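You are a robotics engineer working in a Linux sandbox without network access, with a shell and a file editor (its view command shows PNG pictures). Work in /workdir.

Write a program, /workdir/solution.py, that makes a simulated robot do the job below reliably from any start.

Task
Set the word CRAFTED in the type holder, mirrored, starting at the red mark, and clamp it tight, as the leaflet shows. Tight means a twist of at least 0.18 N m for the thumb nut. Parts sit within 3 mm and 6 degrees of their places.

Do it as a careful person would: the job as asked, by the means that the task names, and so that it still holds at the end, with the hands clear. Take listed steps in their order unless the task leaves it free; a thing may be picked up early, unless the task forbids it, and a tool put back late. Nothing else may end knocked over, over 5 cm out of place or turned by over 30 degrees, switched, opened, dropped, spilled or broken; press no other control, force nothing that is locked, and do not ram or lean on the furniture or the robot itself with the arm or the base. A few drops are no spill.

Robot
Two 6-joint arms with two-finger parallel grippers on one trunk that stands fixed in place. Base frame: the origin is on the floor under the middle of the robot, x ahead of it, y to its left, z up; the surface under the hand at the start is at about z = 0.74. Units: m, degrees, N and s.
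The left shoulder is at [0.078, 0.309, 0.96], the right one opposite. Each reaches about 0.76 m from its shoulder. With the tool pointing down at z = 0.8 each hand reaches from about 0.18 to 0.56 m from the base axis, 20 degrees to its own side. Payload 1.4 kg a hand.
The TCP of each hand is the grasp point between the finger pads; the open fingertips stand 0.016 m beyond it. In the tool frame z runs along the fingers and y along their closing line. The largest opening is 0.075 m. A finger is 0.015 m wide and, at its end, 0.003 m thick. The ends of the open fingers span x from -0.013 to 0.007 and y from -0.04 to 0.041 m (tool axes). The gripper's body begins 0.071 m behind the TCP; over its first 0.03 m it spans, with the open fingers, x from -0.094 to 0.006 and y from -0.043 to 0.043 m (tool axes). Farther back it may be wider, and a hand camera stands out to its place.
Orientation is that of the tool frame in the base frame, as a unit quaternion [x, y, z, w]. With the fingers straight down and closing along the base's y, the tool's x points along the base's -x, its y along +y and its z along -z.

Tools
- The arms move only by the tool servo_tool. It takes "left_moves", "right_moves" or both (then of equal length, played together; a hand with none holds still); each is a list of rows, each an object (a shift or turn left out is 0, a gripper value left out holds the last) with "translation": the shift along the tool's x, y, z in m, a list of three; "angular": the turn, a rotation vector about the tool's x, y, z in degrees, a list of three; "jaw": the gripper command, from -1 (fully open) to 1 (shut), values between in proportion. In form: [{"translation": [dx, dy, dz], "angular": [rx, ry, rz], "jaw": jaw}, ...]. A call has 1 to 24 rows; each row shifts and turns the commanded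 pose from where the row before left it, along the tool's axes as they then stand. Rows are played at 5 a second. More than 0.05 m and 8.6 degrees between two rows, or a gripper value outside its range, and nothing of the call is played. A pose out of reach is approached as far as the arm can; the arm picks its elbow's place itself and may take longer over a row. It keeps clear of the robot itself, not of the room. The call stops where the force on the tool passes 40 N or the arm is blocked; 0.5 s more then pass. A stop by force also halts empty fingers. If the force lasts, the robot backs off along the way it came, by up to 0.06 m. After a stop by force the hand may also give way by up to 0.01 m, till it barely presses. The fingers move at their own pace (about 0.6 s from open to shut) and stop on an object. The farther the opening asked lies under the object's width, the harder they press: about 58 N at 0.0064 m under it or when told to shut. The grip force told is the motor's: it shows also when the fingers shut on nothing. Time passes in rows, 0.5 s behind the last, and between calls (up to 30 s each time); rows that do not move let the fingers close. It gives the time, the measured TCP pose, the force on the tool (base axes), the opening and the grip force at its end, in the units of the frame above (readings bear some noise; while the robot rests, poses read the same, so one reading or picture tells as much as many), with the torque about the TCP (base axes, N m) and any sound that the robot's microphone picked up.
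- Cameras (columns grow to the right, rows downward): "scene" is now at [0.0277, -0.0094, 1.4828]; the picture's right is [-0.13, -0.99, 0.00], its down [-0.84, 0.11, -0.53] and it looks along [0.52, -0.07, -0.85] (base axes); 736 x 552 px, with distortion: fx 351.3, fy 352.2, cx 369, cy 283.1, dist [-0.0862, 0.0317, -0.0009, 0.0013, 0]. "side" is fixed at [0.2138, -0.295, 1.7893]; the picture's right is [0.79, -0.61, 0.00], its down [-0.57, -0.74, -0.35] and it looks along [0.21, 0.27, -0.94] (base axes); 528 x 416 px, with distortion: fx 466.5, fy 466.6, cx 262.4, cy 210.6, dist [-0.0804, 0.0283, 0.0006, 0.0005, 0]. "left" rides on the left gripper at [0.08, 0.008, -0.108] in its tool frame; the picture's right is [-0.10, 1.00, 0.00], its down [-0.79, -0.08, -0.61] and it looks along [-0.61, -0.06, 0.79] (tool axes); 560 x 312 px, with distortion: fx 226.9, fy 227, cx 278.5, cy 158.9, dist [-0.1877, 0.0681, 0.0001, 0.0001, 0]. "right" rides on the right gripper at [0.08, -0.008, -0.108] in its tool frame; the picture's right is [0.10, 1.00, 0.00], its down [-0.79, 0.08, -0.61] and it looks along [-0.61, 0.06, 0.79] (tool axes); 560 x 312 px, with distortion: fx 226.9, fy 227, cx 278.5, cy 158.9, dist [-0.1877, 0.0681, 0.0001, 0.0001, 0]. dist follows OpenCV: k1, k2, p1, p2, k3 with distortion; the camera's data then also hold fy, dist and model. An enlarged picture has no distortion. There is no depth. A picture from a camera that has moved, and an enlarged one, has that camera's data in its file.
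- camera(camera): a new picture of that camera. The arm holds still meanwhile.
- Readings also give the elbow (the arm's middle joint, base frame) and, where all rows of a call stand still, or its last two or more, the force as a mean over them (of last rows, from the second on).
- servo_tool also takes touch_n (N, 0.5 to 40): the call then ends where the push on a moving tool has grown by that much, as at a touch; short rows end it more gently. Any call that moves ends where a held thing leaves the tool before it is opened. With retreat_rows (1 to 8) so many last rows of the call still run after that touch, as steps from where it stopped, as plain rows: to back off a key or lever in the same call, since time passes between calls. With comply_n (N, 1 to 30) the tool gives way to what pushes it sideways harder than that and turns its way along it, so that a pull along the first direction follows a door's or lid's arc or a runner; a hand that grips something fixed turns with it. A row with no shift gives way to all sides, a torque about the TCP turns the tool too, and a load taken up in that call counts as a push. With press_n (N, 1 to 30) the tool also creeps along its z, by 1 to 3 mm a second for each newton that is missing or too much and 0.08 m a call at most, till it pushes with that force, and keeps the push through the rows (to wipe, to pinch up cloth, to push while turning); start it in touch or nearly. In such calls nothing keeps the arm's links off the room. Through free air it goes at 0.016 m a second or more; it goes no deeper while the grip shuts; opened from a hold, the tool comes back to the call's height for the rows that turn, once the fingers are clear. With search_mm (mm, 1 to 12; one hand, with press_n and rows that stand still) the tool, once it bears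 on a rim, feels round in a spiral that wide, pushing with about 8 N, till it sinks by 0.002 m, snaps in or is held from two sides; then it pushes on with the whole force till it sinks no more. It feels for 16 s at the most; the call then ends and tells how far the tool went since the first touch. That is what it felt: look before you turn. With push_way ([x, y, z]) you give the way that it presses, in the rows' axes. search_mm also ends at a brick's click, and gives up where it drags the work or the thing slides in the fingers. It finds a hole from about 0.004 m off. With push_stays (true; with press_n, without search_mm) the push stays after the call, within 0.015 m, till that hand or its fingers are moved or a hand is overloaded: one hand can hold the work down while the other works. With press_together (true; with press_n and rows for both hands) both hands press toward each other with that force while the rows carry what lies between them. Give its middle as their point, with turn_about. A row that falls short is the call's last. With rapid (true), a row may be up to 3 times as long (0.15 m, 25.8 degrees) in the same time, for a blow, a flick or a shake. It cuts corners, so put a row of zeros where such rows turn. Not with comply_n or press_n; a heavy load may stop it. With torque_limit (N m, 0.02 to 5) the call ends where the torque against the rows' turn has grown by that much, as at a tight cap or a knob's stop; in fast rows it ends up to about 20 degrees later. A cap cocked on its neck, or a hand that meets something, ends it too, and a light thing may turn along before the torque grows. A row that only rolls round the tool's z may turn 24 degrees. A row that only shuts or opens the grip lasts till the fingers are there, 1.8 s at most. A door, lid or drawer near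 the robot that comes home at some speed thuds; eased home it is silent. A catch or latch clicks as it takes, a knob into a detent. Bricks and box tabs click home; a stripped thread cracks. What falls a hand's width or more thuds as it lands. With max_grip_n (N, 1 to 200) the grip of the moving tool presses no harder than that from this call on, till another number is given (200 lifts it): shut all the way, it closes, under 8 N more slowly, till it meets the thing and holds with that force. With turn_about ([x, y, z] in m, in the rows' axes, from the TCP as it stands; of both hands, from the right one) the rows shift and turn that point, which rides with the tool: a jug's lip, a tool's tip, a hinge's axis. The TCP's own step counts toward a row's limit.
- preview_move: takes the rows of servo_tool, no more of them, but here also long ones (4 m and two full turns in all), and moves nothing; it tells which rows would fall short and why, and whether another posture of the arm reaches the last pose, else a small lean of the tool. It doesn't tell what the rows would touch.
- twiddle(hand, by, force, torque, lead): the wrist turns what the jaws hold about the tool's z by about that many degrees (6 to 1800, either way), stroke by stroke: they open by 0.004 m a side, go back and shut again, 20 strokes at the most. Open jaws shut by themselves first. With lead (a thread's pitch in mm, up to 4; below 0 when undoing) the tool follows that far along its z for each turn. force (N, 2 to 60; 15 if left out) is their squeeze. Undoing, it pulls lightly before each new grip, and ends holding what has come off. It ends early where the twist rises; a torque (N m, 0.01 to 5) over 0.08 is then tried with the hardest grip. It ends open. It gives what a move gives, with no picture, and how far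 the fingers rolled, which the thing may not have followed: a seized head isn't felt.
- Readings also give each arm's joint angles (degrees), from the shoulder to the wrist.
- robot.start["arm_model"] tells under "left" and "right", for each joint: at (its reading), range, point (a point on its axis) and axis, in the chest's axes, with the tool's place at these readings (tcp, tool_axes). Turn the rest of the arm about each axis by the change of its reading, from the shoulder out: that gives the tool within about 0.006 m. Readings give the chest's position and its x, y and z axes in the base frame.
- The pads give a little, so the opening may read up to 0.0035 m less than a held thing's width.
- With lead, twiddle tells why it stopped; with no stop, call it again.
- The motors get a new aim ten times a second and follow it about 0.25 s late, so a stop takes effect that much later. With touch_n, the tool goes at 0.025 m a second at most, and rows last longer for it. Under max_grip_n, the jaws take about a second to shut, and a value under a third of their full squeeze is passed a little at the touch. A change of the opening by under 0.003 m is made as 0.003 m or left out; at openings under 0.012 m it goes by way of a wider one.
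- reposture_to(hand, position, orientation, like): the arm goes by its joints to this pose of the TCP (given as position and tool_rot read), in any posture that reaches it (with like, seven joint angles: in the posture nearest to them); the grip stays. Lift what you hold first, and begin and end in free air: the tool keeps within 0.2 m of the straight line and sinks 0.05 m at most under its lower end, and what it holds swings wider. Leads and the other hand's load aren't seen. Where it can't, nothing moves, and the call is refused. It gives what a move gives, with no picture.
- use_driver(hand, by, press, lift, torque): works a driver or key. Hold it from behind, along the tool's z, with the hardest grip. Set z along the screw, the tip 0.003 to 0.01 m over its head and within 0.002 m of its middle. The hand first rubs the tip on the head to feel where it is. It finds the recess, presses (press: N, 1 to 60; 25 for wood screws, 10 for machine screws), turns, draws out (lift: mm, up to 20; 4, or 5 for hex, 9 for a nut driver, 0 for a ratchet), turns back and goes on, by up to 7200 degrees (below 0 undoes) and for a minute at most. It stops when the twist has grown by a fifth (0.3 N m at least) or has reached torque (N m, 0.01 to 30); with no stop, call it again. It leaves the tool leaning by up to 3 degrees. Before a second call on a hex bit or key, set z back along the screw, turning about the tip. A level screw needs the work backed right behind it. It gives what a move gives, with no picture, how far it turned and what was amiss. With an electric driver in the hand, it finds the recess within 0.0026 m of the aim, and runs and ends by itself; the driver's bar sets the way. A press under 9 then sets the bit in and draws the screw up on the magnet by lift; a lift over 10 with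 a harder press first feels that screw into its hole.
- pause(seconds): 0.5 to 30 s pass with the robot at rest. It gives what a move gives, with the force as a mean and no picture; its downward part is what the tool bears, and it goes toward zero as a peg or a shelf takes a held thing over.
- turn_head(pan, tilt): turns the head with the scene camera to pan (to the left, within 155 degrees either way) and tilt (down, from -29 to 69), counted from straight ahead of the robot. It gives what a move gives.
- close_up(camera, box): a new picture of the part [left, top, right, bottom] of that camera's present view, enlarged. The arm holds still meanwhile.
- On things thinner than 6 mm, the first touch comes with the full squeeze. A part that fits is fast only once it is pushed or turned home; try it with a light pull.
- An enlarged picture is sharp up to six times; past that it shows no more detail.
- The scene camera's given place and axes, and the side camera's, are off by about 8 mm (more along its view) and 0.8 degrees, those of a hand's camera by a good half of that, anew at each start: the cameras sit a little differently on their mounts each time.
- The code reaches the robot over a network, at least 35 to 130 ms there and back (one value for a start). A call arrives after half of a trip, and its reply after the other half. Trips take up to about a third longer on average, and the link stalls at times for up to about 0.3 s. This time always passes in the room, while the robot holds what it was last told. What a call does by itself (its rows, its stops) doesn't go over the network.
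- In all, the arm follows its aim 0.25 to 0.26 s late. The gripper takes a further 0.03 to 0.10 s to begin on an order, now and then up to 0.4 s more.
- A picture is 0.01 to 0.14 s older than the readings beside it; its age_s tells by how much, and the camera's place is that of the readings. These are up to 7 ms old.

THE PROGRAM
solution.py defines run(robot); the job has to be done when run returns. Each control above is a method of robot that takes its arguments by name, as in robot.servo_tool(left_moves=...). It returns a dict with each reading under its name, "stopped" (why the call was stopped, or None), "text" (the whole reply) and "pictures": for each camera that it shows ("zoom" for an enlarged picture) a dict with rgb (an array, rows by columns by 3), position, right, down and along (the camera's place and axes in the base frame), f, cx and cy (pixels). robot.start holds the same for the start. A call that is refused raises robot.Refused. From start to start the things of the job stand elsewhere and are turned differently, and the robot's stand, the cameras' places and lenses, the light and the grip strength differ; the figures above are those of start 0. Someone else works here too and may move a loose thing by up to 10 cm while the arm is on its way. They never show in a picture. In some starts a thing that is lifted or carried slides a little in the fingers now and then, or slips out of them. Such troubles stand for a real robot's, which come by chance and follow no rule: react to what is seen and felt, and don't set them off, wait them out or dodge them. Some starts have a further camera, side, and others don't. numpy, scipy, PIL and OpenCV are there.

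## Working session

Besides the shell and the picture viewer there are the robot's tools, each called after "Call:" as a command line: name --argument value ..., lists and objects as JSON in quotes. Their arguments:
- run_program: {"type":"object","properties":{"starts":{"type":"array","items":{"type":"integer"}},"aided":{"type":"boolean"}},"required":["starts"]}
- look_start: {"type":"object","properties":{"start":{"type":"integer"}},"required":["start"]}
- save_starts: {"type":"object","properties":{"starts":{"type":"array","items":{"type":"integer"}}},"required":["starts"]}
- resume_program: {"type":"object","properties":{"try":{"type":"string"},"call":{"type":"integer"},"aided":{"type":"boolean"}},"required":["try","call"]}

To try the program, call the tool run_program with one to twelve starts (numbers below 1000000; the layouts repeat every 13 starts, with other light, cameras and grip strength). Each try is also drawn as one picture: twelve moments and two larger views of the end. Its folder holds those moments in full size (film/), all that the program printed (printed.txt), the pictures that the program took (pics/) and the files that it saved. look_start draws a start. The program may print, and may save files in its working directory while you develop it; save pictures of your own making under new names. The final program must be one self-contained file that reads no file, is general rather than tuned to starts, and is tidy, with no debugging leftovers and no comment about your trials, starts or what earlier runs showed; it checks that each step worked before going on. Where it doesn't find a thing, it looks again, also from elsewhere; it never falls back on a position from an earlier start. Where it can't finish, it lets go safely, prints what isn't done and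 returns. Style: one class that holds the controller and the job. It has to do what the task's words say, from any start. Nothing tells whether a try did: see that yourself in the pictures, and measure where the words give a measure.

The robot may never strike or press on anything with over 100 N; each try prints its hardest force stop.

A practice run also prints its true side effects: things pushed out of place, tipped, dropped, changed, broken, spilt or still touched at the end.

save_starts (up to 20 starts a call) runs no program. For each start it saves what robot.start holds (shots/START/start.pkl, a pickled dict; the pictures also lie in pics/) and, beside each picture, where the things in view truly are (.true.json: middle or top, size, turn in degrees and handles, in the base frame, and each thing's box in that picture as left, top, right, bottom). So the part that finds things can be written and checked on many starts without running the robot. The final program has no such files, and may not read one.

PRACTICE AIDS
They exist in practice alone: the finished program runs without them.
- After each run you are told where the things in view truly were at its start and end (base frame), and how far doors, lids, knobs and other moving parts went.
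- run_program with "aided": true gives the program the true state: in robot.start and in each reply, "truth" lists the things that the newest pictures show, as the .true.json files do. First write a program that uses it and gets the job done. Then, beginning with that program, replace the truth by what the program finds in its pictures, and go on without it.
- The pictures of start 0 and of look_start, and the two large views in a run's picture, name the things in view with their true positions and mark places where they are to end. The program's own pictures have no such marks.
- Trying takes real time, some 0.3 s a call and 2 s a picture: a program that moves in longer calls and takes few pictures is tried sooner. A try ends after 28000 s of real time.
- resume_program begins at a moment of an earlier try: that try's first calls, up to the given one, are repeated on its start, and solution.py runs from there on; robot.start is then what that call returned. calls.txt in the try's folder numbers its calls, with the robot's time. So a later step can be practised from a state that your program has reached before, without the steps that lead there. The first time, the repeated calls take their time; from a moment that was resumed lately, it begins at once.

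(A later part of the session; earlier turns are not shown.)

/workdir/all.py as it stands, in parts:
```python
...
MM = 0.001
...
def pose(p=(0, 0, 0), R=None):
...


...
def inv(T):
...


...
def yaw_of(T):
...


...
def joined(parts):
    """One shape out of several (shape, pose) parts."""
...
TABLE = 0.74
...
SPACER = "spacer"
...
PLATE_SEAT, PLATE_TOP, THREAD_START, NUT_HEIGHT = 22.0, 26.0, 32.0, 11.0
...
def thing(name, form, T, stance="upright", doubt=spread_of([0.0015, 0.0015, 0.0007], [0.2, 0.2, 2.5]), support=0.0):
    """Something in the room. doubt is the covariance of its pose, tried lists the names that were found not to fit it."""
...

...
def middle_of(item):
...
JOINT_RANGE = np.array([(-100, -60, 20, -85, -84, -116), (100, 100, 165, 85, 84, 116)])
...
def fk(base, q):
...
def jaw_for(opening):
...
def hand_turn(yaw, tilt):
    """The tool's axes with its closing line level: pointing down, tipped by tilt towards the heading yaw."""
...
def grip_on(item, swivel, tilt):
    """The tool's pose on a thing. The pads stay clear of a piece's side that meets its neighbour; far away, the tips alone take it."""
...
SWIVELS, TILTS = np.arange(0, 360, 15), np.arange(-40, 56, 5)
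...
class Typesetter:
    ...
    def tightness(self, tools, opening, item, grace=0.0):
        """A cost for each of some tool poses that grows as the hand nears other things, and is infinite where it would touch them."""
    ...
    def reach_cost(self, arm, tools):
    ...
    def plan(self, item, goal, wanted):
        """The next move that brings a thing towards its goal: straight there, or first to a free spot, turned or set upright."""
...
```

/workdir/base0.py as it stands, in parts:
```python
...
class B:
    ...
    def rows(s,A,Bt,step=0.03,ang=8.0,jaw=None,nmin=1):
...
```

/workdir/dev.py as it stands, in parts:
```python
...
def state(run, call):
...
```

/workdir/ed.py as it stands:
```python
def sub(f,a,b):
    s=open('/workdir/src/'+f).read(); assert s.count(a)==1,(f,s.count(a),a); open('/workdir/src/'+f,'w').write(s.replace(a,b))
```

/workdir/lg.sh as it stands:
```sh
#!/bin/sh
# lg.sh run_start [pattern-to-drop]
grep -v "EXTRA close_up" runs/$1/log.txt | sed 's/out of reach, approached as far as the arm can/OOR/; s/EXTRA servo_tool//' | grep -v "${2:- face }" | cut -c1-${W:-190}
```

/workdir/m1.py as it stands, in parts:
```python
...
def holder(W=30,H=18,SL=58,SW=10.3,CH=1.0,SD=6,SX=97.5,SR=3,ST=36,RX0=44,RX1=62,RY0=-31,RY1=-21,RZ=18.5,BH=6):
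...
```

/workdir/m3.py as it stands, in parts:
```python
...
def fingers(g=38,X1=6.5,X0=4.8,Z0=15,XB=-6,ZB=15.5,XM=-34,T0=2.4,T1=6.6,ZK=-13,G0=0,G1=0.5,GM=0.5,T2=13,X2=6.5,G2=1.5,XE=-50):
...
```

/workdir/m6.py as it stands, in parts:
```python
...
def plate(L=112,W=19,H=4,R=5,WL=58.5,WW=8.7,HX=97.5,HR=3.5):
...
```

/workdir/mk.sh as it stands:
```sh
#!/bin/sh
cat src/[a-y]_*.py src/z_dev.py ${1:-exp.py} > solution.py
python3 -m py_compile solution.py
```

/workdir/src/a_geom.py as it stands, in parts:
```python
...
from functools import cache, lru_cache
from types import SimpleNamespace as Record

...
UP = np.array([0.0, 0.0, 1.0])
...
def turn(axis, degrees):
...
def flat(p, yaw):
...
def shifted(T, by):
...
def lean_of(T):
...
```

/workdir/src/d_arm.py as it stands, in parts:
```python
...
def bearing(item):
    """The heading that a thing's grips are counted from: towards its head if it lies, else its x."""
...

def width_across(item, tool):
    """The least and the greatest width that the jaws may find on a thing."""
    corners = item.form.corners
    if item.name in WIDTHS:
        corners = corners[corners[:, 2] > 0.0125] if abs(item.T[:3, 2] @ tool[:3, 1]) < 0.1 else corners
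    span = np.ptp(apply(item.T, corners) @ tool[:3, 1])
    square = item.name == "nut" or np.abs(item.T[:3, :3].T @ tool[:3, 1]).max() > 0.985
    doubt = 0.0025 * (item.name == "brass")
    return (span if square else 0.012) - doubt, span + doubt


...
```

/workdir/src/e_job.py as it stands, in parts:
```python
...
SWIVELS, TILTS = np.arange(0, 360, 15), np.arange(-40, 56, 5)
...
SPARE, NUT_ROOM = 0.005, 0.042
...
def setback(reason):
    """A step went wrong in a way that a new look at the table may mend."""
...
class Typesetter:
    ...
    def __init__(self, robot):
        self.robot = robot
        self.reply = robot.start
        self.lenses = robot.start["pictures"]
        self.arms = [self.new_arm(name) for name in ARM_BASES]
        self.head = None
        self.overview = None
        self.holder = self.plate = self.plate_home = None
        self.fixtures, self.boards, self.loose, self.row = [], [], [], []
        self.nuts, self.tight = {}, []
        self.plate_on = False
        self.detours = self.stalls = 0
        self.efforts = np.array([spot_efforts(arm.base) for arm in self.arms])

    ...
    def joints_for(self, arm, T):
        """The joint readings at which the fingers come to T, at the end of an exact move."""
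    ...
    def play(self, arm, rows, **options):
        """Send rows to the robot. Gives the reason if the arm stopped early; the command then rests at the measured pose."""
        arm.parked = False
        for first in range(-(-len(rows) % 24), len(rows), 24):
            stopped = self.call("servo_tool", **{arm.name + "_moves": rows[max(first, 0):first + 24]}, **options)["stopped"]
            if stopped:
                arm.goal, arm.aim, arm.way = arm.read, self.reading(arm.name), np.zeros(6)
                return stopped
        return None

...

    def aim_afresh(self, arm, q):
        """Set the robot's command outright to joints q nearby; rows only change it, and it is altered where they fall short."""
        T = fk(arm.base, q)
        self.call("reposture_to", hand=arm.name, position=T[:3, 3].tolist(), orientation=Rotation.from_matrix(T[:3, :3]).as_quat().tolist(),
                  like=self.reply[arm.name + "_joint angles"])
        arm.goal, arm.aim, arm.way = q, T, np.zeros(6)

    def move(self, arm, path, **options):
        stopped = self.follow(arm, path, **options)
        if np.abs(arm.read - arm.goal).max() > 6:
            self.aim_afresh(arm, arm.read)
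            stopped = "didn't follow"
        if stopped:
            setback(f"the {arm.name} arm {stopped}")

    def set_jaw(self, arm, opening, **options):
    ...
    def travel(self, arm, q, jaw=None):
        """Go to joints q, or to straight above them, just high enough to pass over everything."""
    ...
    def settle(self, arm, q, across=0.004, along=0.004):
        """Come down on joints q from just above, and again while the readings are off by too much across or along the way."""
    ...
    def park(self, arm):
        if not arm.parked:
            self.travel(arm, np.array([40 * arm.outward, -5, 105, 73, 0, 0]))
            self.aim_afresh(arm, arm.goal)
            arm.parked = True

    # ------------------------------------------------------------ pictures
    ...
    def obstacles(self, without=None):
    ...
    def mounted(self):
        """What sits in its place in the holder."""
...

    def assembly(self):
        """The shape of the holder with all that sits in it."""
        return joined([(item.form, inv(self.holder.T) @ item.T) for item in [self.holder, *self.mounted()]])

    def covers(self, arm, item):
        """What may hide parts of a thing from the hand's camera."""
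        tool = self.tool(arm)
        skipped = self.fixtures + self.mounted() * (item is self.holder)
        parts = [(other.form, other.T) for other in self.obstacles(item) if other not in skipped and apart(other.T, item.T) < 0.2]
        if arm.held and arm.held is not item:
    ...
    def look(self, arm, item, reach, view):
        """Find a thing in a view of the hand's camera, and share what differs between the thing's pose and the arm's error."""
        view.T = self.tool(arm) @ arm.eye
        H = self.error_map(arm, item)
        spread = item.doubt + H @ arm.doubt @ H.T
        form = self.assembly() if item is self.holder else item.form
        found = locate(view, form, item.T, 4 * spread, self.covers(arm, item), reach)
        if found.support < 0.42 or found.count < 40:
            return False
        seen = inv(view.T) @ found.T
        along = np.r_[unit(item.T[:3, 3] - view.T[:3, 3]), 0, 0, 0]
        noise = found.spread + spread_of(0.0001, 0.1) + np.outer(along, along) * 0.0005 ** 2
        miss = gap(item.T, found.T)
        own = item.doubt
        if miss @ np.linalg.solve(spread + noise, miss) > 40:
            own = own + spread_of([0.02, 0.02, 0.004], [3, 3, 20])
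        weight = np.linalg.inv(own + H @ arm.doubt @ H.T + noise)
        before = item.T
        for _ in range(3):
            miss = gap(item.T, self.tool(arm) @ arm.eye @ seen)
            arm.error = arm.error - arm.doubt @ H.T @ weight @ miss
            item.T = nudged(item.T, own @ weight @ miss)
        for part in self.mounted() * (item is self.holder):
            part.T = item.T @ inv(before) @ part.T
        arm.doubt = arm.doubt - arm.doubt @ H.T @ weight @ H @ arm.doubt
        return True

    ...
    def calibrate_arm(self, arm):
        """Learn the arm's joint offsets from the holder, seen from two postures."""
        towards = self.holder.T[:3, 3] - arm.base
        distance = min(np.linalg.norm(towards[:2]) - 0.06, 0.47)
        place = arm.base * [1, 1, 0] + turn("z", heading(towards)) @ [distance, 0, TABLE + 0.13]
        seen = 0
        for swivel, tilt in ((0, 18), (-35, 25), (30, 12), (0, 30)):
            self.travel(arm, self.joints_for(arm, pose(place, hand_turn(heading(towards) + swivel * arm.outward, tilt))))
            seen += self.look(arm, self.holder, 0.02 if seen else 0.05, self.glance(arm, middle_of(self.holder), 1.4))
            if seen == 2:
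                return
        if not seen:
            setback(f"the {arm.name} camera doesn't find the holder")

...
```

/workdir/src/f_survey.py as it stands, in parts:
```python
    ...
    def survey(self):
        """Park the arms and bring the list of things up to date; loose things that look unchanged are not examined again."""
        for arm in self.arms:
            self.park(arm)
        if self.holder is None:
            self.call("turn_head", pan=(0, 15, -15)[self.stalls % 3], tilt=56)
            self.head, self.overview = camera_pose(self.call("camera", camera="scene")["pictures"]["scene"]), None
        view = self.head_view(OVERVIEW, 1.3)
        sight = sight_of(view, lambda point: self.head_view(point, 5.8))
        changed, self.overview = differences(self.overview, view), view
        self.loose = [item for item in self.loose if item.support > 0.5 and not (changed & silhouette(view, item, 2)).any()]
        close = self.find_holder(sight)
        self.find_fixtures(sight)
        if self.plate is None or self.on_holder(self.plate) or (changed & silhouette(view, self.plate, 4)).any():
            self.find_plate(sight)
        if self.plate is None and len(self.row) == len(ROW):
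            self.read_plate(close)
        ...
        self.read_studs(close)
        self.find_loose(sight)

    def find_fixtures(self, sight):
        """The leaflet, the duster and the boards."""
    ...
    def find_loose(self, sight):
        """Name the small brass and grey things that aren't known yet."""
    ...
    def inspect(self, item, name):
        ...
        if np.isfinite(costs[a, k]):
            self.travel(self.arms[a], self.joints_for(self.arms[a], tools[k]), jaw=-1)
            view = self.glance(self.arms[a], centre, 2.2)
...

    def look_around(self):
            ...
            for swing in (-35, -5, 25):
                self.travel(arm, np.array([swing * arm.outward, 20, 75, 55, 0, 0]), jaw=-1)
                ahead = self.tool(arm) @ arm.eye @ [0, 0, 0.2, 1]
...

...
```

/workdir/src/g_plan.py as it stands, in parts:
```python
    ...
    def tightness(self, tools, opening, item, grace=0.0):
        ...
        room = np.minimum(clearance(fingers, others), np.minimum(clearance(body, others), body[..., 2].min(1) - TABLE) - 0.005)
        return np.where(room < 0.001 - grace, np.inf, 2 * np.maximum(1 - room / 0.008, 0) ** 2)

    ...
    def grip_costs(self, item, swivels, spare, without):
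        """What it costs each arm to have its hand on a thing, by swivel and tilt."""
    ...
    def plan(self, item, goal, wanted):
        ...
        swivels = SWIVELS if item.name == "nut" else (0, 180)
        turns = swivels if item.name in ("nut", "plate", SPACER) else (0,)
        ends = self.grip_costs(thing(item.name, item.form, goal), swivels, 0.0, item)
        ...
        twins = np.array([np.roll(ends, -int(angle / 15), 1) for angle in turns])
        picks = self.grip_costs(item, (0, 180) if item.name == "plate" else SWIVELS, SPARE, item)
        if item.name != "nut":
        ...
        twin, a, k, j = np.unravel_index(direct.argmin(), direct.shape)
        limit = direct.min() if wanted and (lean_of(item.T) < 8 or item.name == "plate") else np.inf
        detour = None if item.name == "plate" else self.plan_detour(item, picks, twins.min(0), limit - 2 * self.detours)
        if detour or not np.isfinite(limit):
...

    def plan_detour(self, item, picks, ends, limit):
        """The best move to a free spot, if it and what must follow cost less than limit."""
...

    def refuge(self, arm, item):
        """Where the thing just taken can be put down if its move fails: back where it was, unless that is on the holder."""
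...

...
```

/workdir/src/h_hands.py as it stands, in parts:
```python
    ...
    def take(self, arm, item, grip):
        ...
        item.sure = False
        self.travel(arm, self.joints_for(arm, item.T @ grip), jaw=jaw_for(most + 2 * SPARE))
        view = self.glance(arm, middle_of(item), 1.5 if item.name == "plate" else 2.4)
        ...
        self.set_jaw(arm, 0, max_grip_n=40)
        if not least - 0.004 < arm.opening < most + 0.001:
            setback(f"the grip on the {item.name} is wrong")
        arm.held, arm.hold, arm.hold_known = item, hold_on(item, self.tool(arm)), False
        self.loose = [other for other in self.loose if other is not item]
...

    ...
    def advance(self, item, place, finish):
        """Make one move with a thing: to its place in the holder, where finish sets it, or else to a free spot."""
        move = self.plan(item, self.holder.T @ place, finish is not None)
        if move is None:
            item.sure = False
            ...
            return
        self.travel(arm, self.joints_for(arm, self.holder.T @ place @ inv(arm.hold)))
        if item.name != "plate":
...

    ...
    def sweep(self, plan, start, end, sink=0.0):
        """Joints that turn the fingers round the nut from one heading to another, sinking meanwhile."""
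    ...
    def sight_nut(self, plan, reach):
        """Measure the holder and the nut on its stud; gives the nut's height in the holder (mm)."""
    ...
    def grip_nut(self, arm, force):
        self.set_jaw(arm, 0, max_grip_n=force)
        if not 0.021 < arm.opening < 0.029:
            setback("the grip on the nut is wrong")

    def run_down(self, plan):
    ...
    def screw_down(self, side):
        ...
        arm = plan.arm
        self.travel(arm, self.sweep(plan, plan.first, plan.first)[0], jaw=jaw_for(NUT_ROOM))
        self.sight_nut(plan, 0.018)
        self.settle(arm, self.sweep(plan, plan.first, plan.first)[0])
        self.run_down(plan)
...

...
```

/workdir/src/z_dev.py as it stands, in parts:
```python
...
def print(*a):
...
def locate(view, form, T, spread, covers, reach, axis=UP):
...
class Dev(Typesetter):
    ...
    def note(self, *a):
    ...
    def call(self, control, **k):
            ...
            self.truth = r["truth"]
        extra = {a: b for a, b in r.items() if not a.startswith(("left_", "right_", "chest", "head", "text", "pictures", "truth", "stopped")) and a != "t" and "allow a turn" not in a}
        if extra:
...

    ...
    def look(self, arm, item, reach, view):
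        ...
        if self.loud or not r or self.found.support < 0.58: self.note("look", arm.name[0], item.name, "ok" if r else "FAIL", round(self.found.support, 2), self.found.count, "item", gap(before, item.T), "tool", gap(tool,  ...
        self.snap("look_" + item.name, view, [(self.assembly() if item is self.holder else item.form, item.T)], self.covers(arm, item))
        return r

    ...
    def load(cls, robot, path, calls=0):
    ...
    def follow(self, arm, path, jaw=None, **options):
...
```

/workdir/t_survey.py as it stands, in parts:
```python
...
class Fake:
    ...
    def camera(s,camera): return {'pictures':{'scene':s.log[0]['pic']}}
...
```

View /workdir/pics/m.png

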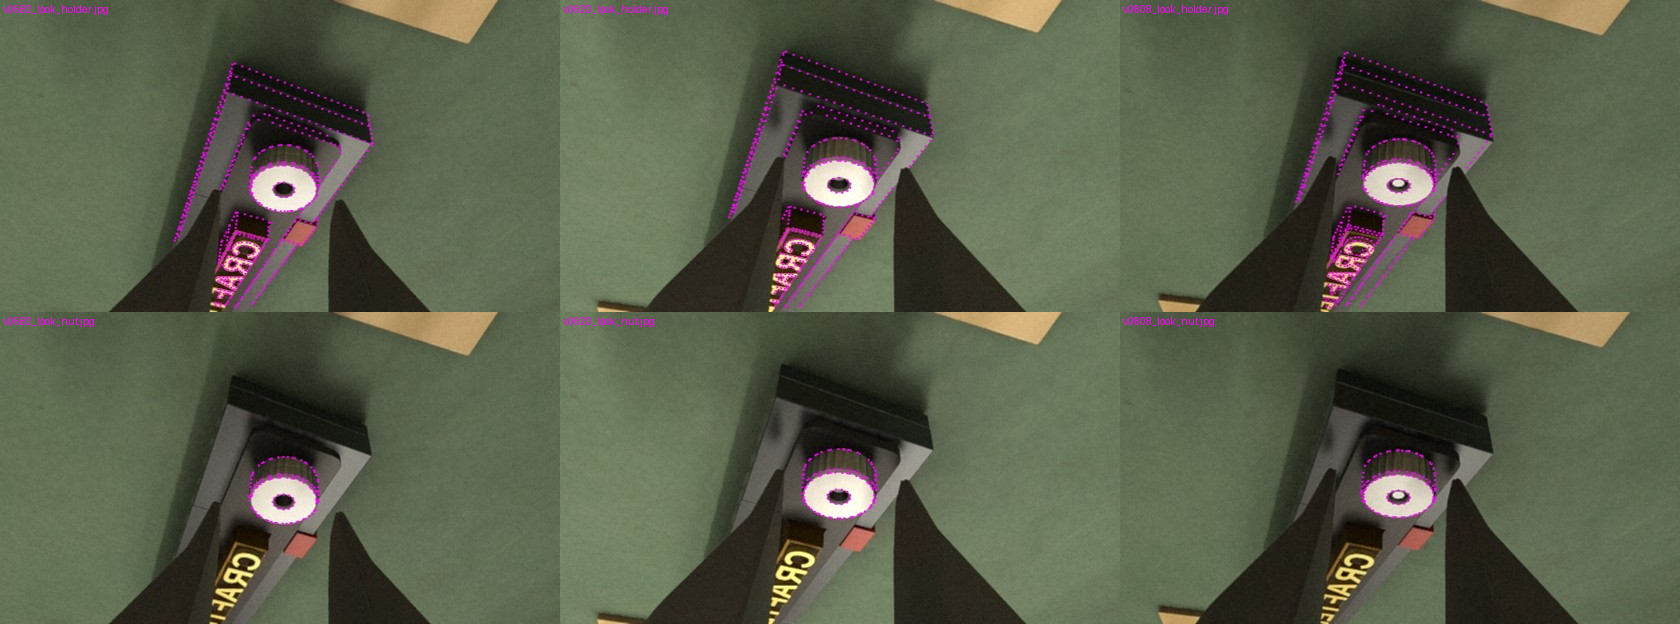

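```bash
cd /workdir; rm -rf src_v2; cp -r src src_v2; python3 - <<'E'
from ed import sub
# --- play: shortfalls count as stops
sub('e_job.py','''            stopped = self.call("servo_tool", **{arm.name + "_moves": rows[max(first, 0):first + 24]}, **options)["stopped"]
            if stopped:''','''            reply = self.call("servo_tool", **{arm.name + "_moves": rows[max(first, 0):first + 24]}, **options)
            stopped = reply["stopped"] or "fell short" * ("out of reach" in reply["text"])
            if stopped:''')
sub('e_job.py','''    def aim_afresh(self, arm, q):
        """Set the robot's command outright to joints q nearby; rows only change it, and it is altered where they fall short."""
        T = fk(arm.base, q)
        self.call("reposture_to", hand=arm.name, position=T[:3, 3].tolist(), orientation=Rotation.from_matrix(T[:3, :3]).as_quat().tolist(),
                  like=self.reply[arm.name + "_joint angles"])
        arm.goal, arm.aim, arm.way = q, T, np.zeros(6)

    def move(self, arm, path, **options):
        stopped = self.follow(arm, path, **options)
        if np.abs(arm.read - arm.goal).max() > 6:
            self.aim_afresh(arm, arm.read)
            stopped = "didn't follow"
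        if stopped:
            setback(f"the {arm.name} arm {stopped}")
''','''    def aim_afresh(self, arm):
        """Set the robot's command outright to the arm's goal; rows only change it, and it is altered where they fall short."""
        T = fk(arm.base, arm.goal)
        with suppress(self.robot.Refused):
            self.call("reposture_to", hand=arm.name, position=T[:3, 3].tolist(), like=self.reply[arm.name + "_joint angles"],
                      orientation=Rotation.from_matrix(T[:3, :3]).as_quat().tolist())
            arm.aim, arm.way = T, np.zeros(6)

    def move(self, arm, path, **options):
        if min(q[2] for q in path) < min(JOINT_RANGE[0, 2], arm.goal[2]) - 0.5:
            setback(f"the {arm.name} arm doesn't reach that far")
        if stopped := self.follow(arm, path, **options):
            setback(f"the {arm.name} arm {stopped}")
''')
sub('e_job.py','''            self.aim_afresh(arm, arm.goal)
            arm.parked = True
''','''            self.aim_afresh(arm)
            arm.parked = True

    def hover(self, arm, q, jaw=None):
        """With the other arm out of the way, come to rest above joints q. It ends with an exact move, so that a look from there holds."""
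        for other in self.arms:
            if other is not arm:
                self.park(other)
        self.travel(arm, q, jaw)
        self.settle(arm, arm.goal, 0.008, 0.006)
''')
sub('e_job.py','''    def assembly(self):
        """The shape of the holder with all that sits in it."""
        return joined([(item.form, inv(self.holder.T) @ item.T) for item in [self.holder, *self.mounted()]])

    def covers(self, arm, item):
        """What may hide parts of a thing from the hand's camera."""
        tool = self.tool(arm)
        skipped = self.fixtures + self.mounted() * (item is self.holder)
''','''    def members(self, item):
        """The things that are measured as one with a thing: the holder goes with what sits still in it."""
        return [item] + [part for part in self.mounted() if item is self.holder and part is not self.turning]

    def assembly(self, item):
        return joined([(part.form, inv(item.T) @ part.T) for part in self.members(item)]) if item is self.holder else item.form

    def covers(self, arm, item):
        """What may hide parts of a thing from the hand's camera."""
        tool, skipped = self.tool(arm), self.fixtures + self.members(item)
''')
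sub('e_job.py','''        form = self.assembly() if item is self.holder else item.form
        found = locate(view, form, item.T,''','''        found = locate(view, self.assembly(item), item.T,''')
sub('e_job.py','''self.holder = self.plate = self.plate_home = None''','''self.holder = self.plate = self.plate_home = self.turning = None''')
sub('e_job.py','''            self.travel(arm, self.joints_for(arm, pose(place, hand_turn(''','''            self.hover(arm, self.joints_for(arm, pose(place, hand_turn(''')
sub('z_dev.py','self.assembly() if item is self.holder else item.form','self.assembly(item)')
sub('f_survey.py','self.travel(self.arms[a], self.joints_for(self.arms[a], tools[k]), jaw=-1)','self.hover(self.arms[a], self.joints_for(self.arms[a], tools[k]), jaw=-1)')
sub('f_survey.py','''                self.travel(arm, np.array([swing * arm.outward, 20, 75, 55, 0, 0]), jaw=-1)''','''                self.hover(arm, np.array([swing * arm.outward, 20, 75, 55, 0, 0]), jaw=-1)''')
sub('f_survey.py','''                self.find_loose(sight)
            self.park(arm)
''','''                self.find_loose(sight)
''')
sub('h_hands.py','self.travel(arm, self.joints_for(arm, item.T @ grip), jaw=jaw_for(most + 2 * SPARE))','self.hover(arm, self.joints_for(arm, item.T @ grip), jaw=jaw_for(most + 2 * SPARE))')
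sub('h_hands.py','        self.travel(arm, self.joints_for(arm, self.holder.T @ place @ inv(arm.hold)))','        self.hover(arm, self.joints_for(arm, self.holder.T @ place @ inv(arm.hold)))')
sub('h_hands.py','''        self.travel(arm, self.sweep(plan, plan.first, plan.first)[0], jaw=jaw_for(NUT_ROOM))
        self.sight_nut(plan, 0.018)
''','''        self.hover(arm, self.sweep(plan, plan.first, plan.first)[0], jaw=jaw_for(NUT_ROOM))
        self.sight_nut(plan, 0.018)
        self.turning = plan.nut
''')
sub('z_dev.py','''if not a.startswith(("left_", "right_", "chest", "head", "text", "pictures", "truth", "stopped"))''','''if control not in ("close_up", "camera") and not a.startswith(("left_", "right_", "chest", "head", "text", "pictures", "truth", "stop"))''')
sub('h_hands.py','''        if not 0.021 < arm.opening < 0.029:
''','''        if not 0.021 < arm.opening < 0.029:
            self.note("opening", arm.opening)
''')
sub('h_hands.py','''        if not least - 0.004 < arm.opening < most + 0.001:
''','''        if not least - 0.004 < arm.opening < most + 0.001:
            self.note("opening", arm.opening, least, most)
''')
E
grep -n "out of reach" runs/025_start1/log.txt | head -2; W=200 ./lg.sh 025_start8 "stops so far\| face " | tail -32 | head -12; ls runs/025_start8/*.pkl | tail -30 | tr '\n' ' '
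```

```text
174:[257 t519] EXTRA servo_tool {'left hand out of reach, approached as far as the arm can': 'row 17 (row 17: the arm would meet the other arm; short by 0.014 m and 3.0 degrees)', 'stops so far': '1, the hardest at 41 N'}
177:[260 t524] EXTRA servo_tool {'left hand out of reach, approached as far as the arm can': 'row 19 (row 19: joint 4 at its end (1 is at the shoulder); short by 0.022 m and 6.0 degrees)', 'stops so far': '1, the hardest at 41 N'}
[463 t972] row spacer 0.4 -1.2 -1.5
[463 t972] survey 7 []
[463 t972] advance spacer upright left direct [-55.0, 67.0, 53.0, 43.0, 38.0, -63.0]
[468 t985] take spacer [2.  1.5 1.3]
[475 t1007] take spacer [-0.1 -1.3  0. ]
[484 t1025] line_up spacer [-2.2  0.8 32.8 -0.5  0.6  1.5]
[486 t1029] line_up spacer [-0.7 -0.3 33.1 -0.4  0.1  0.1]
[488 t1033] line_up spacer [-0.3  0.5 15.5  0.3 -0.   0. ]
[489 t1037] lowered -0.0001
[499 t1051] row spacer 0.8 -0.8 0.1
[499 t1051] survey 6 []
Looking again, as no hand can get at the plate.
runs/025_start8/looks.pkl runs/025_start8/moves.pkl runs/025_start8/s111.pkl runs/025_start8/s12.pkl runs/025_start8/s123.pkl runs/025_start8/s147.pkl runs/025_start8/s176.pkl runs/025_start8/s186.pkl runs/025_start8/s198.pkl runs/025_start8/s233.pkl runs/025_start8/s270.pkl runs/025_start8/s296.pkl runs/025_start8/s328.pkl runs/025_start8/s343.pkl runs/025_start8/s393.pkl runs/025_start8/s431.pkl runs/025_start8/s463.pkl runs/025_start8/s499.pkl runs/025_start8/s501.pkl runs/025_start8/s503.pkl runs/025_start8/s505.pkl runs/025_start8/s507.pkl runs/025_start8/s509.pkl runs/025_start8/s511.pkl runs/025_start8/s513.pkl runs/025_start8/s515.pkl runs/025_start8/s517.pkl runs/025_start8/s84.pkl 
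```

```bash
cd /workdir; python3 - <<'E'
from ed import sub
sub('e_job.py','''"fell short" * ("out of reach" in reply["text"])''','''"fell short" * any("out of reach" in key for key in reply)''')
E
cat > t13.py <<'E'
from dev import *
J=state('025_start8',499); J.turning=None
p=J.plate; print(p.T[:3,3],yaw_of(p.T),J.holder.T[:3,3],yaw_of(J.holder.T))
for a in J.arms: print(a.name,a.error)
goal=J.holder.T@pose([0,0,(PLATE_SEAT+3)*MM])
np.set_printoptions(precision=1,linewidth=220)
for tag,it,sp in (('pick',p,SPARE),('end',thing('plate',p.form,goal),0.0)):
    for sw in (0,180):
        tools=np.array([grip_on(it,sw,t) for t in TILTS])
        print(tag,sw,'tight',J.tightness(tools,0.038+2*sp,p))
        for a in J.arms: print(tag,sw,a.name,J.reach_cost(a,tools), '\n    q', J.joints_for(a,tools[8]), J.joints_for(a,tools[12]),J.joints_for(a,tools[16]))
print([(o.name,middle_of(o)*1e3) for o in J.obstacles(p)])
E
python3 t13.py; cp runs/025_start8/v0499_survey.jpg pics/m.jpg
```

```text
[ 0.5664 -0.2716  0.754 ] -85.26155456250748 [0.5309 0.0096 0.74  ] -94.20492194505489
left [ 0.1873  0.2942 -0.0122  0.2765 -1.9593  0.3652 -0.0018 -0.0058  0.0005  0.0001  0.0002  0.0009  0.0051 -0.003   0.0001]
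right [-0.3482  0.4292 -0.5604 -2.1991 -0.273   2.7798 -0.0194 -0.0137  0.0019 -0.     -0.      0.0004 -0.0083  0.0001 -0.0019]
pick 0 tight [0.2 0.2 0.2 0.2 0.2 0.2 0.2 0.2 0.2 0.2 0.2 0.2 0.2 0.2 0.2 0.2 0.2 0.2 inf inf]
pick 0 left [inf inf inf inf inf inf inf inf inf inf inf inf inf inf inf inf inf inf inf inf] 
    q [-50.3  86.2  13.8  79.3   1.8  35.1] [-47.5  85.8  13.8  63.8 -10.4  36.1] [-44.5  87.7  13.8  45.5 -23.2  33.4]
pick 0 right [inf inf inf inf inf inf inf 3.7 2.7 2.2 2.1 2.2 2.7 3.9 inf inf inf inf inf inf] 
    q [-0.  76.8 30.  75.6  0.9 82.3] [  6.7  75.7  31.   76.1 -19.1  89.1] [ 13.2  85.9  14.3  88.8 -38.6  97.8]
pick 180 tight [0.2 0.2 0.2 0.2 0.2 0.2 0.2 0.2 0.2 0.2 0.2 0.2 0.2 0.2 0.2 0.2 0.2 0.2 0.2 inf]
pick 180 left [inf inf inf inf inf inf inf inf inf inf inf inf inf inf inf inf inf inf inf inf] 
    q [ -46.3   85.9   13.8   79.7    1.8 -141. ] [ -49.2   86.1   13.8   95.7   13.5 -145.4] [ -51.7   88.2   13.8  112.1   22.9 -152.8]
pick 180 right [inf inf inf inf inf inf inf 3.5 2.6 2.2 2.1 2.3 2.9 inf inf inf inf inf inf inf] 
    q [  9.2  76.2  31.   75.1   0.9 -88.4] [  2.5  76.3  30.   77.   20.9 -95.3] [  -3.9   86.    14.3   89.5   40.3 -104.3]
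end 0 tight [1.5 1.5 1.5 1.5 1.5 1.5 1.5 1.5 1.5 1.5 1.5 1.5 1.5 1.5 1.5 1.5 1.5 1.5 1.5 1.5]
end 0 left [inf inf inf inf inf inf inf inf inf inf inf inf inf 1.2 0.2 0.  0.  0.  0.  0. ] 
    q [-35.2  83.7  13.8  82.    1.8  59.2] [-29.5  80.4  18.9  71.5 -16.3  63.4] [-23.6  64.5  55.   44.6 -35.6  65.5]
end 0 right [inf inf inf inf inf inf inf inf inf inf inf inf inf inf inf inf inf inf inf inf] 
    q [ 30.   83.6  14.3  84.2   0.9 121.3] [ 34.9  83.8  14.3  96.7 -14.6 127.8] [ 39.1  86.4  14.3 111.  -27.3 137.8]
end 180 tight [1.5 1.5 1.5 1.5 1.5 1.5 1.5 1.5 1.5 1.5 1.5 1.5 1.5 1.5 1.5 1.5 1.5 1.5 1.5 1.5]
end 180 left [0.4 0.4 0.5 0.5 0.6 0.7 1.2 2.5 inf inf inf inf inf inf inf inf inf inf inf inf] 
    q [ -27.2   83.3   13.8   82.4    1.8 -112.9] [ -33.1   83.4   13.8   92.1   19.3 -120.2] [ -38.2   86.    13.8  104.5   34.2 -131. ]
end 180 right [inf inf inf inf inf inf inf inf inf inf inf inf inf inf inf  1.  0.  0.  0.  0.] 
    q [ 36.6  84.   14.3  83.7   0.8 -52.1] [ 31.9  83.3  14.3  72.4  16.9 -55. ] [ 26.8  68.7  48.   42.1  34.4 -54.6]
[('holder', array([529.9,   9.7, 759. ])), ('C', array([527.2, -40.8, 764.8])), ('R', array([528.2, -26.3, 764.8])), ('A', array([529.4, -10.2, 764.8])), ('F', array([530.5,   4.3, 764.8])), ('T', array([531.4,  17.5, 764.8])), ('E', array([532.4,  30.9, 764.8])), ('D', array([533.5,  45.7, 764.8])), ('spacer', array([534.5,  59.4, 762.5])), ('G', array([535.4, 252.1, 760.8])), ('P', array([482.4, 252.6, 760.8])), ('nut', array([ 357.4, -138.1,  745.5])), ('nut', array([ 496.2, -272.5,  751.5])), ('leaflet', array([831.9, -22.5, 865. ])), ('duster', array([551. , 526.5, 757. ])), ('board', array([537.5, 253.1, 743. ])), ('board', array([ 533.1, -275. ,  743. ]))]
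```

View /workdir/pics/m.jpg

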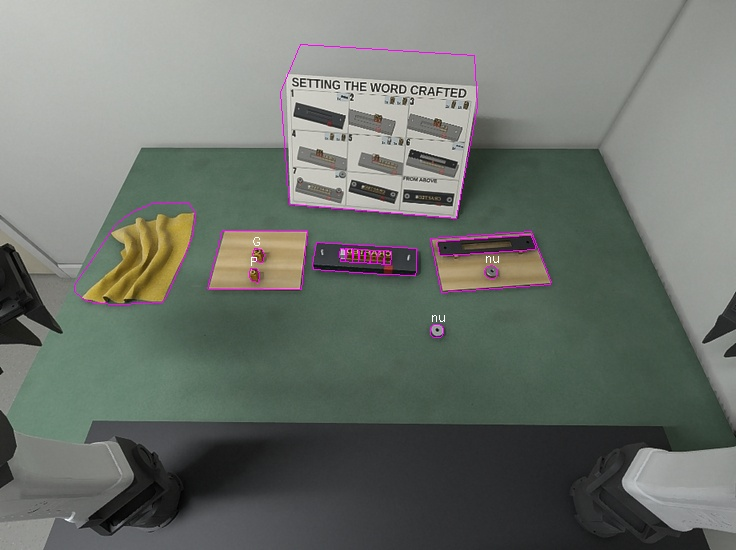

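```bash
cd /workdir; cat > t14.py <<'E'
from dev import *
for s in list(range(13))+[16,24]:
    t=json.load(open(glob.glob(f'shots/{s}/pics/*scene.true.json')[0]))
    t=t if isinstance(t,list) else t.get('things',t)
    d={x['name']:x for x in t}
    pl=[x for x in t if 'plate' in x['name'] and 'board' not in x['name']][0]; h=d['type holder']
    st=pickle.load(open(f'shots/{s}/start.pkl','rb'))
    out=''
    f=sorted(glob.glob(f'runs/025_start{s}/s*.pkl'),key=lambda n:int(n.split('/s')[-1][:-4]))
    if f:
        J=state(f'025_start{s}',int(f[-1].split('/s')[-1][:-4])); out=f"seen holder {J.holder.T[:2,3].round(3)} base err L {(J.arms[0].error[6:9]*1e3).round()} R {(J.arms[1].error[6:9]*1e3).round()}"
    print(s,'plate',pl['centre'],pl['yaw'],'holder',h['centre'][:2],h['yaw'],'chest',st['chest position'],out)
E
python3 t14.py; grep -h "plate" runs/025_start*/log.txt | grep -v "^\[.*end" | cut -c1-150 | head -60
```

```text
0 plate [0.575, -0.335, 0.756] -90.0 holder [0.501, -0.076] -95.0 chest [0.0, -0.0001, 0.96] 
1 plate [0.574, -0.335, 0.756] -90.0 holder [0.515, -0.08] -90.0 chest [-0.0, -0.0001, 0.96] seen holder [ 0.524 -0.072] base err L [21. 14.  0.] R [12.  5.  0.]
2 plate [0.575, -0.235, 0.756] -90.0 holder [0.503, 0.021] -91.0 chest [0.0, -0.0, 0.96] seen holder [0.499 0.02 ] base err L [-11.   0.  -3.] R [-14.  -3.  -3.]
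3 plate [0.575, -0.436, 0.756] -89.0 holder [0.524, -0.179] -91.0 chest [0.0, 0.0, 0.96] seen holder [ 0.531 -0.192] base err L [11. -9.  1.] R [ 15. -11.   5.]
4 plate [0.575, -0.365, 0.756] -99.0 holder [0.491, -0.081] -81.0 chest [-0.0, 0.0, 0.96] seen holder [ 0.504 -0.073] base err L [ 8. 10.  3.] R [27.  6.  0.]
5 plate [0.572, -0.387, 0.756] -89.0 holder [0.512, -0.127] -93.0 chest [-0.0, 0.0, 0.96] seen holder [ 0.506 -0.135] base err L [ -6. -10.   3.] R [ 11. -14.   3.]
6 plate [0.575, -0.335, 0.756] -90.0 holder [0.519, -0.082] -92.0 chest [-0.0001, 0.0001, 0.96] seen holder [ 0.523 -0.082] base err L [12.  1.  1.] R [-2. -3. -1.]
7 plate [0.572, -0.346, 0.756] -92.0 holder [0.515, -0.08] -90.0 chest [0.0001, 0.0, 0.9601] seen holder [ 0.521 -0.085] base err L [-8. -2. -1.] R [11. -4.  2.]
8 plate [0.574, -0.257, 0.756] -85.0 holder [0.536, 0.023] -94.0 chest [-0.0001, 0.0002, 0.9599] seen holder [0.531 0.01 ] base err L [-2. -6.  1.] R [-19. -14.   2.]
9 plate [0.576, -0.25, 0.756] -89.0 holder [0.54, 0.021] -95.0 chest [0.0002, -0.0001, 0.96] seen holder [0.526 0.017] base err L [-13.   3.   0.] R [-15.  -3.   2.]
10 plate [0.575, -0.435, 0.756] -90.0 holder [0.497, -0.175] -90.0 chest [-0.0, -0.0001, 0.9599] seen holder [ 0.488 -0.17 ] base err L [-20.  -1.  -3.] R [ 6. -8.  3.]
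11 plate [0.575, -0.335, 0.756] -90.0 holder [0.48, -0.08] -83.0 chest [-0.0, -0.0001, 0.9599] seen holder [ 0.48  -0.069] base err L [ 4. 13.  1.] R [12. 10. -1.]
12 plate [0.571, -0.348, 0.756] -85.0 holder [0.505, -0.083] -91.0 chest [0.0001, -0.0, 0.9598] seen holder [ 0.515 -0.085] base err L [ 1.  3. -2.] R [4. 8. 1.]
16 plate [0.575, -0.436, 0.756] -89.0 holder [0.524, -0.179] -91.0 chest [0.0, 0.0001, 0.9601] 
24 plate [0.575, -0.335, 0.756] -90.0 holder [0.48, -0.08] -83.0 chest [-0.0001, -0.0001, 0.96] 
Not done: set the F, set the T, set the E, set the D, set the spacer, put the plate on, put a nut on, put a nut on, tighten a nut, tighten a nut, tigh
[509 t1040] advance plate upright right direct [-14.0, 66.0, 49.0, 56.0, -18.0, 76.0]
[513 t1048] take plate [-1.9 -0.4  0. ]
[522 t1071] line_up plate [ 0.5  1.2 21.5  0.1 -0.2 -0.5]
[524 t1075] line_up plate [ 1.  -0.7 18.9  0.  -0.3 -0. ]
[531 t1098] line_up plate [-1.2  1.4 16.7  0.2  0.2  0.3]
[533 t1103] line_up plate [ 0.   0.4 14.  -0.2 -0.2 -0.1]
[439 t881] advance plate upright right direct [-5.0, 64.0, 53.0, 61.0, 18.0, -97.0]
[446 t899] take plate [-1.2 -0.2  0.5]
[453 t911] line_up plate [ 1.5  2.5 22.   0.2  0.2  0.2]
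[455 t915] line_up plate [ 0.3 -0.4 19.2 -0.5 -0.1  0.1]
[458 t924] line_up plate [ 0.2  0.4 15.   0.   0.1  0.1]
[458 t893] advance plate upright right direct [-4.0, 66.0, 51.0, 60.0, -19.0, 86.0]
[463 t906] take plate [ 1.   0.4 -0.1]
[471 t927] line_up plate [ 0.2  0.9 21.6  0.3 -0.   0.1]
[478 t949] line_up plate [ 0.9 -1.4 14.5 -0.4 -0.   0.2]
[485 t972] line_up plate [-0.3  0.9 13.6 -0.4 -0.1 -0.1]
[487 t976] line_up plate [ 0.1 -0.4 13.7 -0.1 -0.1  0.1]
Not done: set the A, set the F, set the T, set the E, set the D, set the spacer, put the plate on, put a nut on, put a nut on, tighten a nut, tighten 
Not done: set the R, set the A, set the F, set the T, set the E, set the D, set the spacer, put the plate on, put a nut on, put a nut on, tighten a nu
[592 t1264] advance plate upright right direct [-9.0, 65.0, 52.0, 60.0, 16.0, -88.0]
[598 t1283] take plate [-2.  -1.9 -0.9]
[601 t1290] take plate [-0.4  0.2 -0.7]
[608 t1302] line_up plate [ 2.   3.2 22.6  0.4 -0.2 -0.4]
[610 t1307] line_up plate [-0.9  0.9 18.8  0.1  0.  -0.2]
[613 t1315] line_up plate [-0.3  0.5 15.7  0.1  0.  -0.4]
[619 t1334] line_up plate [-0.5  0.4 14.5 -0.1  0.1 -0.1]
[625 t1347] line_up plate [-0.6 -0.1 13.6 -0.1  0.2 -0.1]
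[598 t1186] advance plate upright right direct [-9.0, 62.0, 57.0, 53.0, -17.0, 81.0]
[603 t1197] take plate [ 1.9 -1.8  2. ]
[609 t1215] take plate [ 1.7 -0.9  0.7]
[618 t1237] line_up plate [-0.2  1.7 22.2  0.4 -0.1 -0.2]
[620 t1241] line_up plate [-0.5 -0.3 17.4 -0.2  0.  -0.1]
[626 t1260] line_up plate [ 0.3 -0.  15.5 -0.   0.2  0.2]
Not done: set the T, set the E, set the D, set the spacer, put the plate on, put a nut on, put a nut on, tighten a nut, tighten a nut, tighten a nut
[603 t1214] advance plate upright right direct [-6.0, 65.0, 52.0, 61.0, -13.0, 88.0]
[610 t1232] take plate [ 2.2 -2.2  1.5]
[616 t1251] take plate [ 0.5 -0.4 -1.5]
[619 t1258] take plate [ 0.1 -0.9 -0.5]
[629 t1284] line_up plate [-0.9  1.5 22.6 -0.3  0.3 -0.5]
[631 t1288] line_up plate [ 0.3 -0.2 20.6  0.6 -0.2  0. ]
[633 t1292] line_up plate [-1.  -0.2 14.8 -0.1  0.2 -0.2]
[637 t1304] line_up plate [ 0.2 -0.3 14.5  0.4 -0.2  0.2]
Looking again, as no hand can get at the plate.
Looking again, as no hand can get at the plate.
Looking again, as no hand can get at the plate.
Looking again, as no hand can get at the plate.
Looking again, as no hand can get at the plate.
Looking again, as no hand can get at the plate.
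Looking again, as no hand can get at the plate.
Looking again, as no hand can get at the plate.
Looking again, as no hand can get at the plate.
Looking again, as no hand can get at the plate.
Not done: put the plate on, put a nut on, put a nut on, tighten a nut, tighten a nut, tighten a nut
[423 t808] advance plate upright right direct [-2.0, 70.0, 44.0, 67.0, 35.0, -94.0]
[429 t822] take plate [0.  0.1 1.9]
[431 t826] take plate [-0.2 -0.3 -0.3]
[441 t848] line_up plate [ 2.6  1.6 22.4 -1.2  0.2 -0.1]
[443 t852] line_up plate [ 2.1 -0.2 18.9 -0.7 -0.3 -0. ]
[445 t857] line_up plate [-0.7  0.5 15.2  0.4  0.1 -0.2]
```

```bash
cd /workdir; python3 - <<'E'
from ed import sub
sub('d_arm.py','''def width_across(item, tool):''','''def plate_grip(plate, swivel, tilt, back, cant):
    """A grip on the plate that gains reach: back from its middle towards the wrist, and canted about its length."""
    middle, ahead = middle_of(plate), turn("z", bearing(plate) + swivel)[:, 0]
    return pose(middle - back * ahead - 0.15 * MM * abs(cant) * UP, turn(ahead, cant)) @ shifted(grip_on(plate, swivel, tilt), -middle)


def width_across(item, tool):''')
sub('g_plan.py','''        return np.where(room < 0.001 - grace, np.inf,''','''        return np.where((room < 0.001 - grace) | (fingers[..., 2].min(1) < TABLE - grace), np.inf,''')
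sub('g_plan.py','''        turns = swivels if item.name in ("nut", "plate", SPACER) else (0,)''','''        turns = swivels if item.name in ("nut", SPACER) else (0,)''')
sub('g_plan.py','''self.grip_costs(item, (0, 180) if item.name == "plate" else SWIVELS, SPARE, item)''','''self.grip_costs(item, SWIVELS, SPARE, item)''')
sub('g_plan.py','''if wanted and (lean_of(item.T) < 8 or item.name == "plate") else np.inf
        detour = None if item.name == "plate" else self.plan_detour(''','''if wanted and lean_of(item.T) < 8 else np.inf
        detour = self.plan_detour(''')
sub('g_plan.py','''    def refuge(self, arm, item):''','''    def plan_plate(self, plate, goal):
        """The move of the plate to its goal. Far away it is taken off centre or with a cant, which it may lose in the fingers."""
        ways = np.array(list(product((0, 180), TILTS[TILTS >= 0], (0, 0.02, 0.04), (0, -3, 3, -6, 6))))
        picks, squares = (np.array([plate_grip(plate, *way) for way in ways * [1, 1, 1, k]]) for k in (1, 0))
        awkward = ((ways[:, 1] - 15) / 35) ** 2 + (ways[:, 2] / 0.04) ** 2 + 1.5 * (ways[:, 3] / 6) ** 2
        awkward += self.tightness(picks, width_across(plate, squares[0])[1] + 2 * SPARE, plate)
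        best, least = None, np.inf
        for arm, half in product(self.arms, (0, 180)):
            turned = plate.T @ flat((0, 0, 0), half)
            ends = [shifted(goal, 0.004 * UP) @ inv(turned) @ tools for tools in (picks, squares)]
            costs = awkward + self.reach_cost(arm, picks) + np.mean([self.reach_cost(arm, tools) for tools in ends], 0)
            costs += self.tightness(ends[0], width_across(plate, squares[0])[1], plate)
            if costs.min() < least:
                best, least = Record(arm=arm, turned=turned, grip=inv(turned) @ picks[costs.argmin()], spot=None), costs.min()
        if best:
            plate.T = best.turned
        return best

    def refuge(self, arm, item):''')
sub('a_geom.py','''from types import''','''from itertools import product
from types import''')
sub('h_hands.py','''        move = self.plan(item, self.holder.T @ place, finish is not None)
''','''        goal = self.holder.T @ place
        move = self.plan_plate(item, goal) if item is self.plate else self.plan(item, goal, finish is not None)
''')
E
cat > t13.py <<'E'
from dev import *
import re
for s in (4,5,7,8,9,10,11,12):
  c=[int(l[1:].split()[0]) for l in open(f'runs/025_start{s}/log.txt') if ' survey 6 ' in l][0]
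  for extra in (0,-0.012,-0.024) if s in (8,9) else (0,):
    J=state(f'025_start{s}',c); J.turning=None; J.arms[1].error[6]+=extra
    goal=J.holder.T@pose([0,0,(PLATE_SEAT+3)*MM]); t0=time.time()
    m=J.plan_plate(J.plate,goal)
    if m: 
        g=m.grip; print(s,c,extra,m.arm.name,'grip at',(g[:3,3]*1e3).round(1),'tilt',round(np.degrees(np.arcsin(abs(g[2,0])))),'cant',round(np.degrees(np.arcsin(g[2,1]))),J.joints_for(m.arm,J.plate.T@g).round(),J.joints_for(m.arm,goal@g).round(),round(time.time()-t0,1))
    else: print(s,extra,None)
E
python3 t13.py
```

```text
4 592 0 right grip at [ 3.  -0.  13.5] tilt 15 cant 0 [ -8.  66.  50.  61. -14.  93.] [ 27.  53.  73.  46.  16. -70.] 1.3
5 598 0 right grip at [ 2.9  0.  13.6] tilt 15 cant 0 [ -9.  62.  57.  53. -17.  81.] [ 22.  51.  75.  42.  12. -63.] 1.5
7 603 0 right grip at [ 2.9  0.  13.5] tilt 15 cant 0 [ -6.  65.  52.  61. -13.  88.] [ 25.  60.  60.  52.  16. -62.] 1.0
8 499 0 right grip at [ 5.4 -0.6 12.1] tilt 35 cant -3 [  -3.   75.   36.   74.   36. -102.] [ 29.  68.  48.  43.  28. -55.] 1.3
8 499 -0.012 right grip at [ 6.  -1.1 11.1] tilt 40 cant -6 [  -4.   79.   29.   76.   41. -105.] [ 27.  66.  55.  33.  31. -56.] 1.2
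8 -0.024 None
9 423 0 right grip at [ 5.4 -0.  12.7] tilt 35 cant 0 [ -2.  70.  44.  67.  35. -94.] [ 28.  68.  47.  43.  29. -52.] 1.0
9 423 -0.012 right grip at [ 5.9 -0.5 11.7] tilt 40 cant -3 [ -4.  72.  42.  65.  40. -96.] [ 27.  66.  54.  33.  32. -53.] 1.0
9 423 -0.024 right grip at [ 5.9 -0.5 11.7] tilt 40 cant -3 [ -3.  79.  29.  72.  40. -96.] [ 26.  69.  47.  38.  32. -53.] 0.9
10 509 0 right grip at [ 3.6  0.  13.4] tilt 20 cant 0 [-14.  66.  49.  56. -18.  76.] [ 14.  45.  87.  39.  21. -75.] 1.6
11 439 0 right grip at [ 2.9  0.  13.5] tilt 15 cant 0 [ -4.  63.  55.  58. -12.  84.] [ 27.  50.  77.  44.  17. -71.] 1.2
12 458 0 right grip at [ 3.5  0.  13.3] tilt 20 cant 0 [ -4.  66.  51.  60. -19.  86.] [ 23.  56.  68.  48.  19. -59.] 1.2
```

```bash
cd /workdir; cat > t15.py <<'E'
from dev import *
np.set_printoptions(precision=1,linewidth=200)
J=state('025_start8',499); J.turning=None; plate=J.plate; arm=J.arms[1]; arm.error[6]-=0.012
goal=J.holder.T@pose([0,0,(PLATE_SEAT+3)*MM])
for back in (0,0.02,0.04):
  for cant in (0,3,6,-3,-6):
    T=[plate_grip(plate,180,t,back,cant) for t in range(0,45,5)]; T=np.array(T)
    ends=shifted(goal,0.004*UP)@inv(plate.T)@T
    print(back,cant,'pick',J.reach_cost(arm,T),'end',J.reach_cost(arm,ends),'t',J.tightness(T,0.048,plate)[[3,7]],J.tightness(ends,0.038,plate)[[3,7]])
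E
python3 t15.py
```

```text
0 0 pick [inf inf inf inf inf inf inf inf inf] end [inf inf inf inf inf inf inf inf 0.9] t [0.2 0.2] [0.3 0.3]
0 3 pick [inf inf inf inf inf inf inf inf inf] end [inf inf inf inf inf inf inf inf inf] t [0.6 0.6] [0.6 0.7]
0 6 pick [inf inf inf inf inf inf inf inf inf] end [inf inf inf inf inf inf inf inf inf] t [1.2 1.2] [1.2 1.2]
0 -3 pick [1.8 1.5 1.4 1.5 1.9 2.9 inf inf inf] end [inf inf inf inf inf inf inf 1.  0.1] t [0.6 0.6] [0.7 0.7]
0 -6 pick [0.1 0.  0.  0.  0.1 0.2 0.4 1.1 2.9] end [inf inf inf inf inf inf 1.2 0.1 0. ] t [1.2 1.2] [1.2 1.2]
0.02 0 pick [inf inf inf inf inf inf inf inf inf] end [inf inf inf inf inf inf inf 1.4 0.1] t [0.2 0.2] [0.3 0.3]
0.02 3 pick [inf inf inf inf inf inf inf inf inf] end [inf inf inf inf inf inf inf inf 1.4] t [0.6 0.6] [0.7 0.7]
0.02 6 pick [inf inf inf inf inf inf inf inf inf] end [inf inf inf inf inf inf inf inf inf] t [1.2 1.2] [1.2 1.2]
0.02 -3 pick [1.5 1.4 1.5 2.  2.9 inf inf inf inf] end [inf inf inf inf inf inf 1.4 0.1 0. ] t [0.6 0.6] [0.7 0.7]
0.02 -6 pick [0.1 0.  0.  0.1 0.2 0.4 1.  2.7 inf] end [inf inf inf inf inf 1.5 0.1 0.  0. ] t [1.2 1.2] [1.2 1.2]
0.04 0 pick [inf inf inf inf inf inf inf inf inf] end [inf inf inf inf inf inf 2.  0.3 0. ] t [0.2 0.2] [0.5 0.5]
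0.04 3 pick [inf inf inf inf inf inf inf inf inf] end [inf inf inf inf inf inf inf 2.2 0.3] t [0.6 0.6] [0.7 0.7]
0.04 6 pick [inf inf inf inf inf inf inf inf inf] end [inf inf inf inf inf inf inf inf 2.4] t [1.2 1.2] [1.2 1.2]
0.04 -3 pick [1.4 1.5 1.9 2.9 inf inf inf inf inf] end [inf inf inf inf inf 1.9 0.2 0.  0. ] t [0.6 0.6] [1.  0.7]
0.04 -6 pick [0.  0.  0.1 0.2 0.4 1.  2.5 inf inf] end [inf inf inf inf 2.  0.2 0.  0.  0. ] t [1.2 1.2] [inf 1.2]
```

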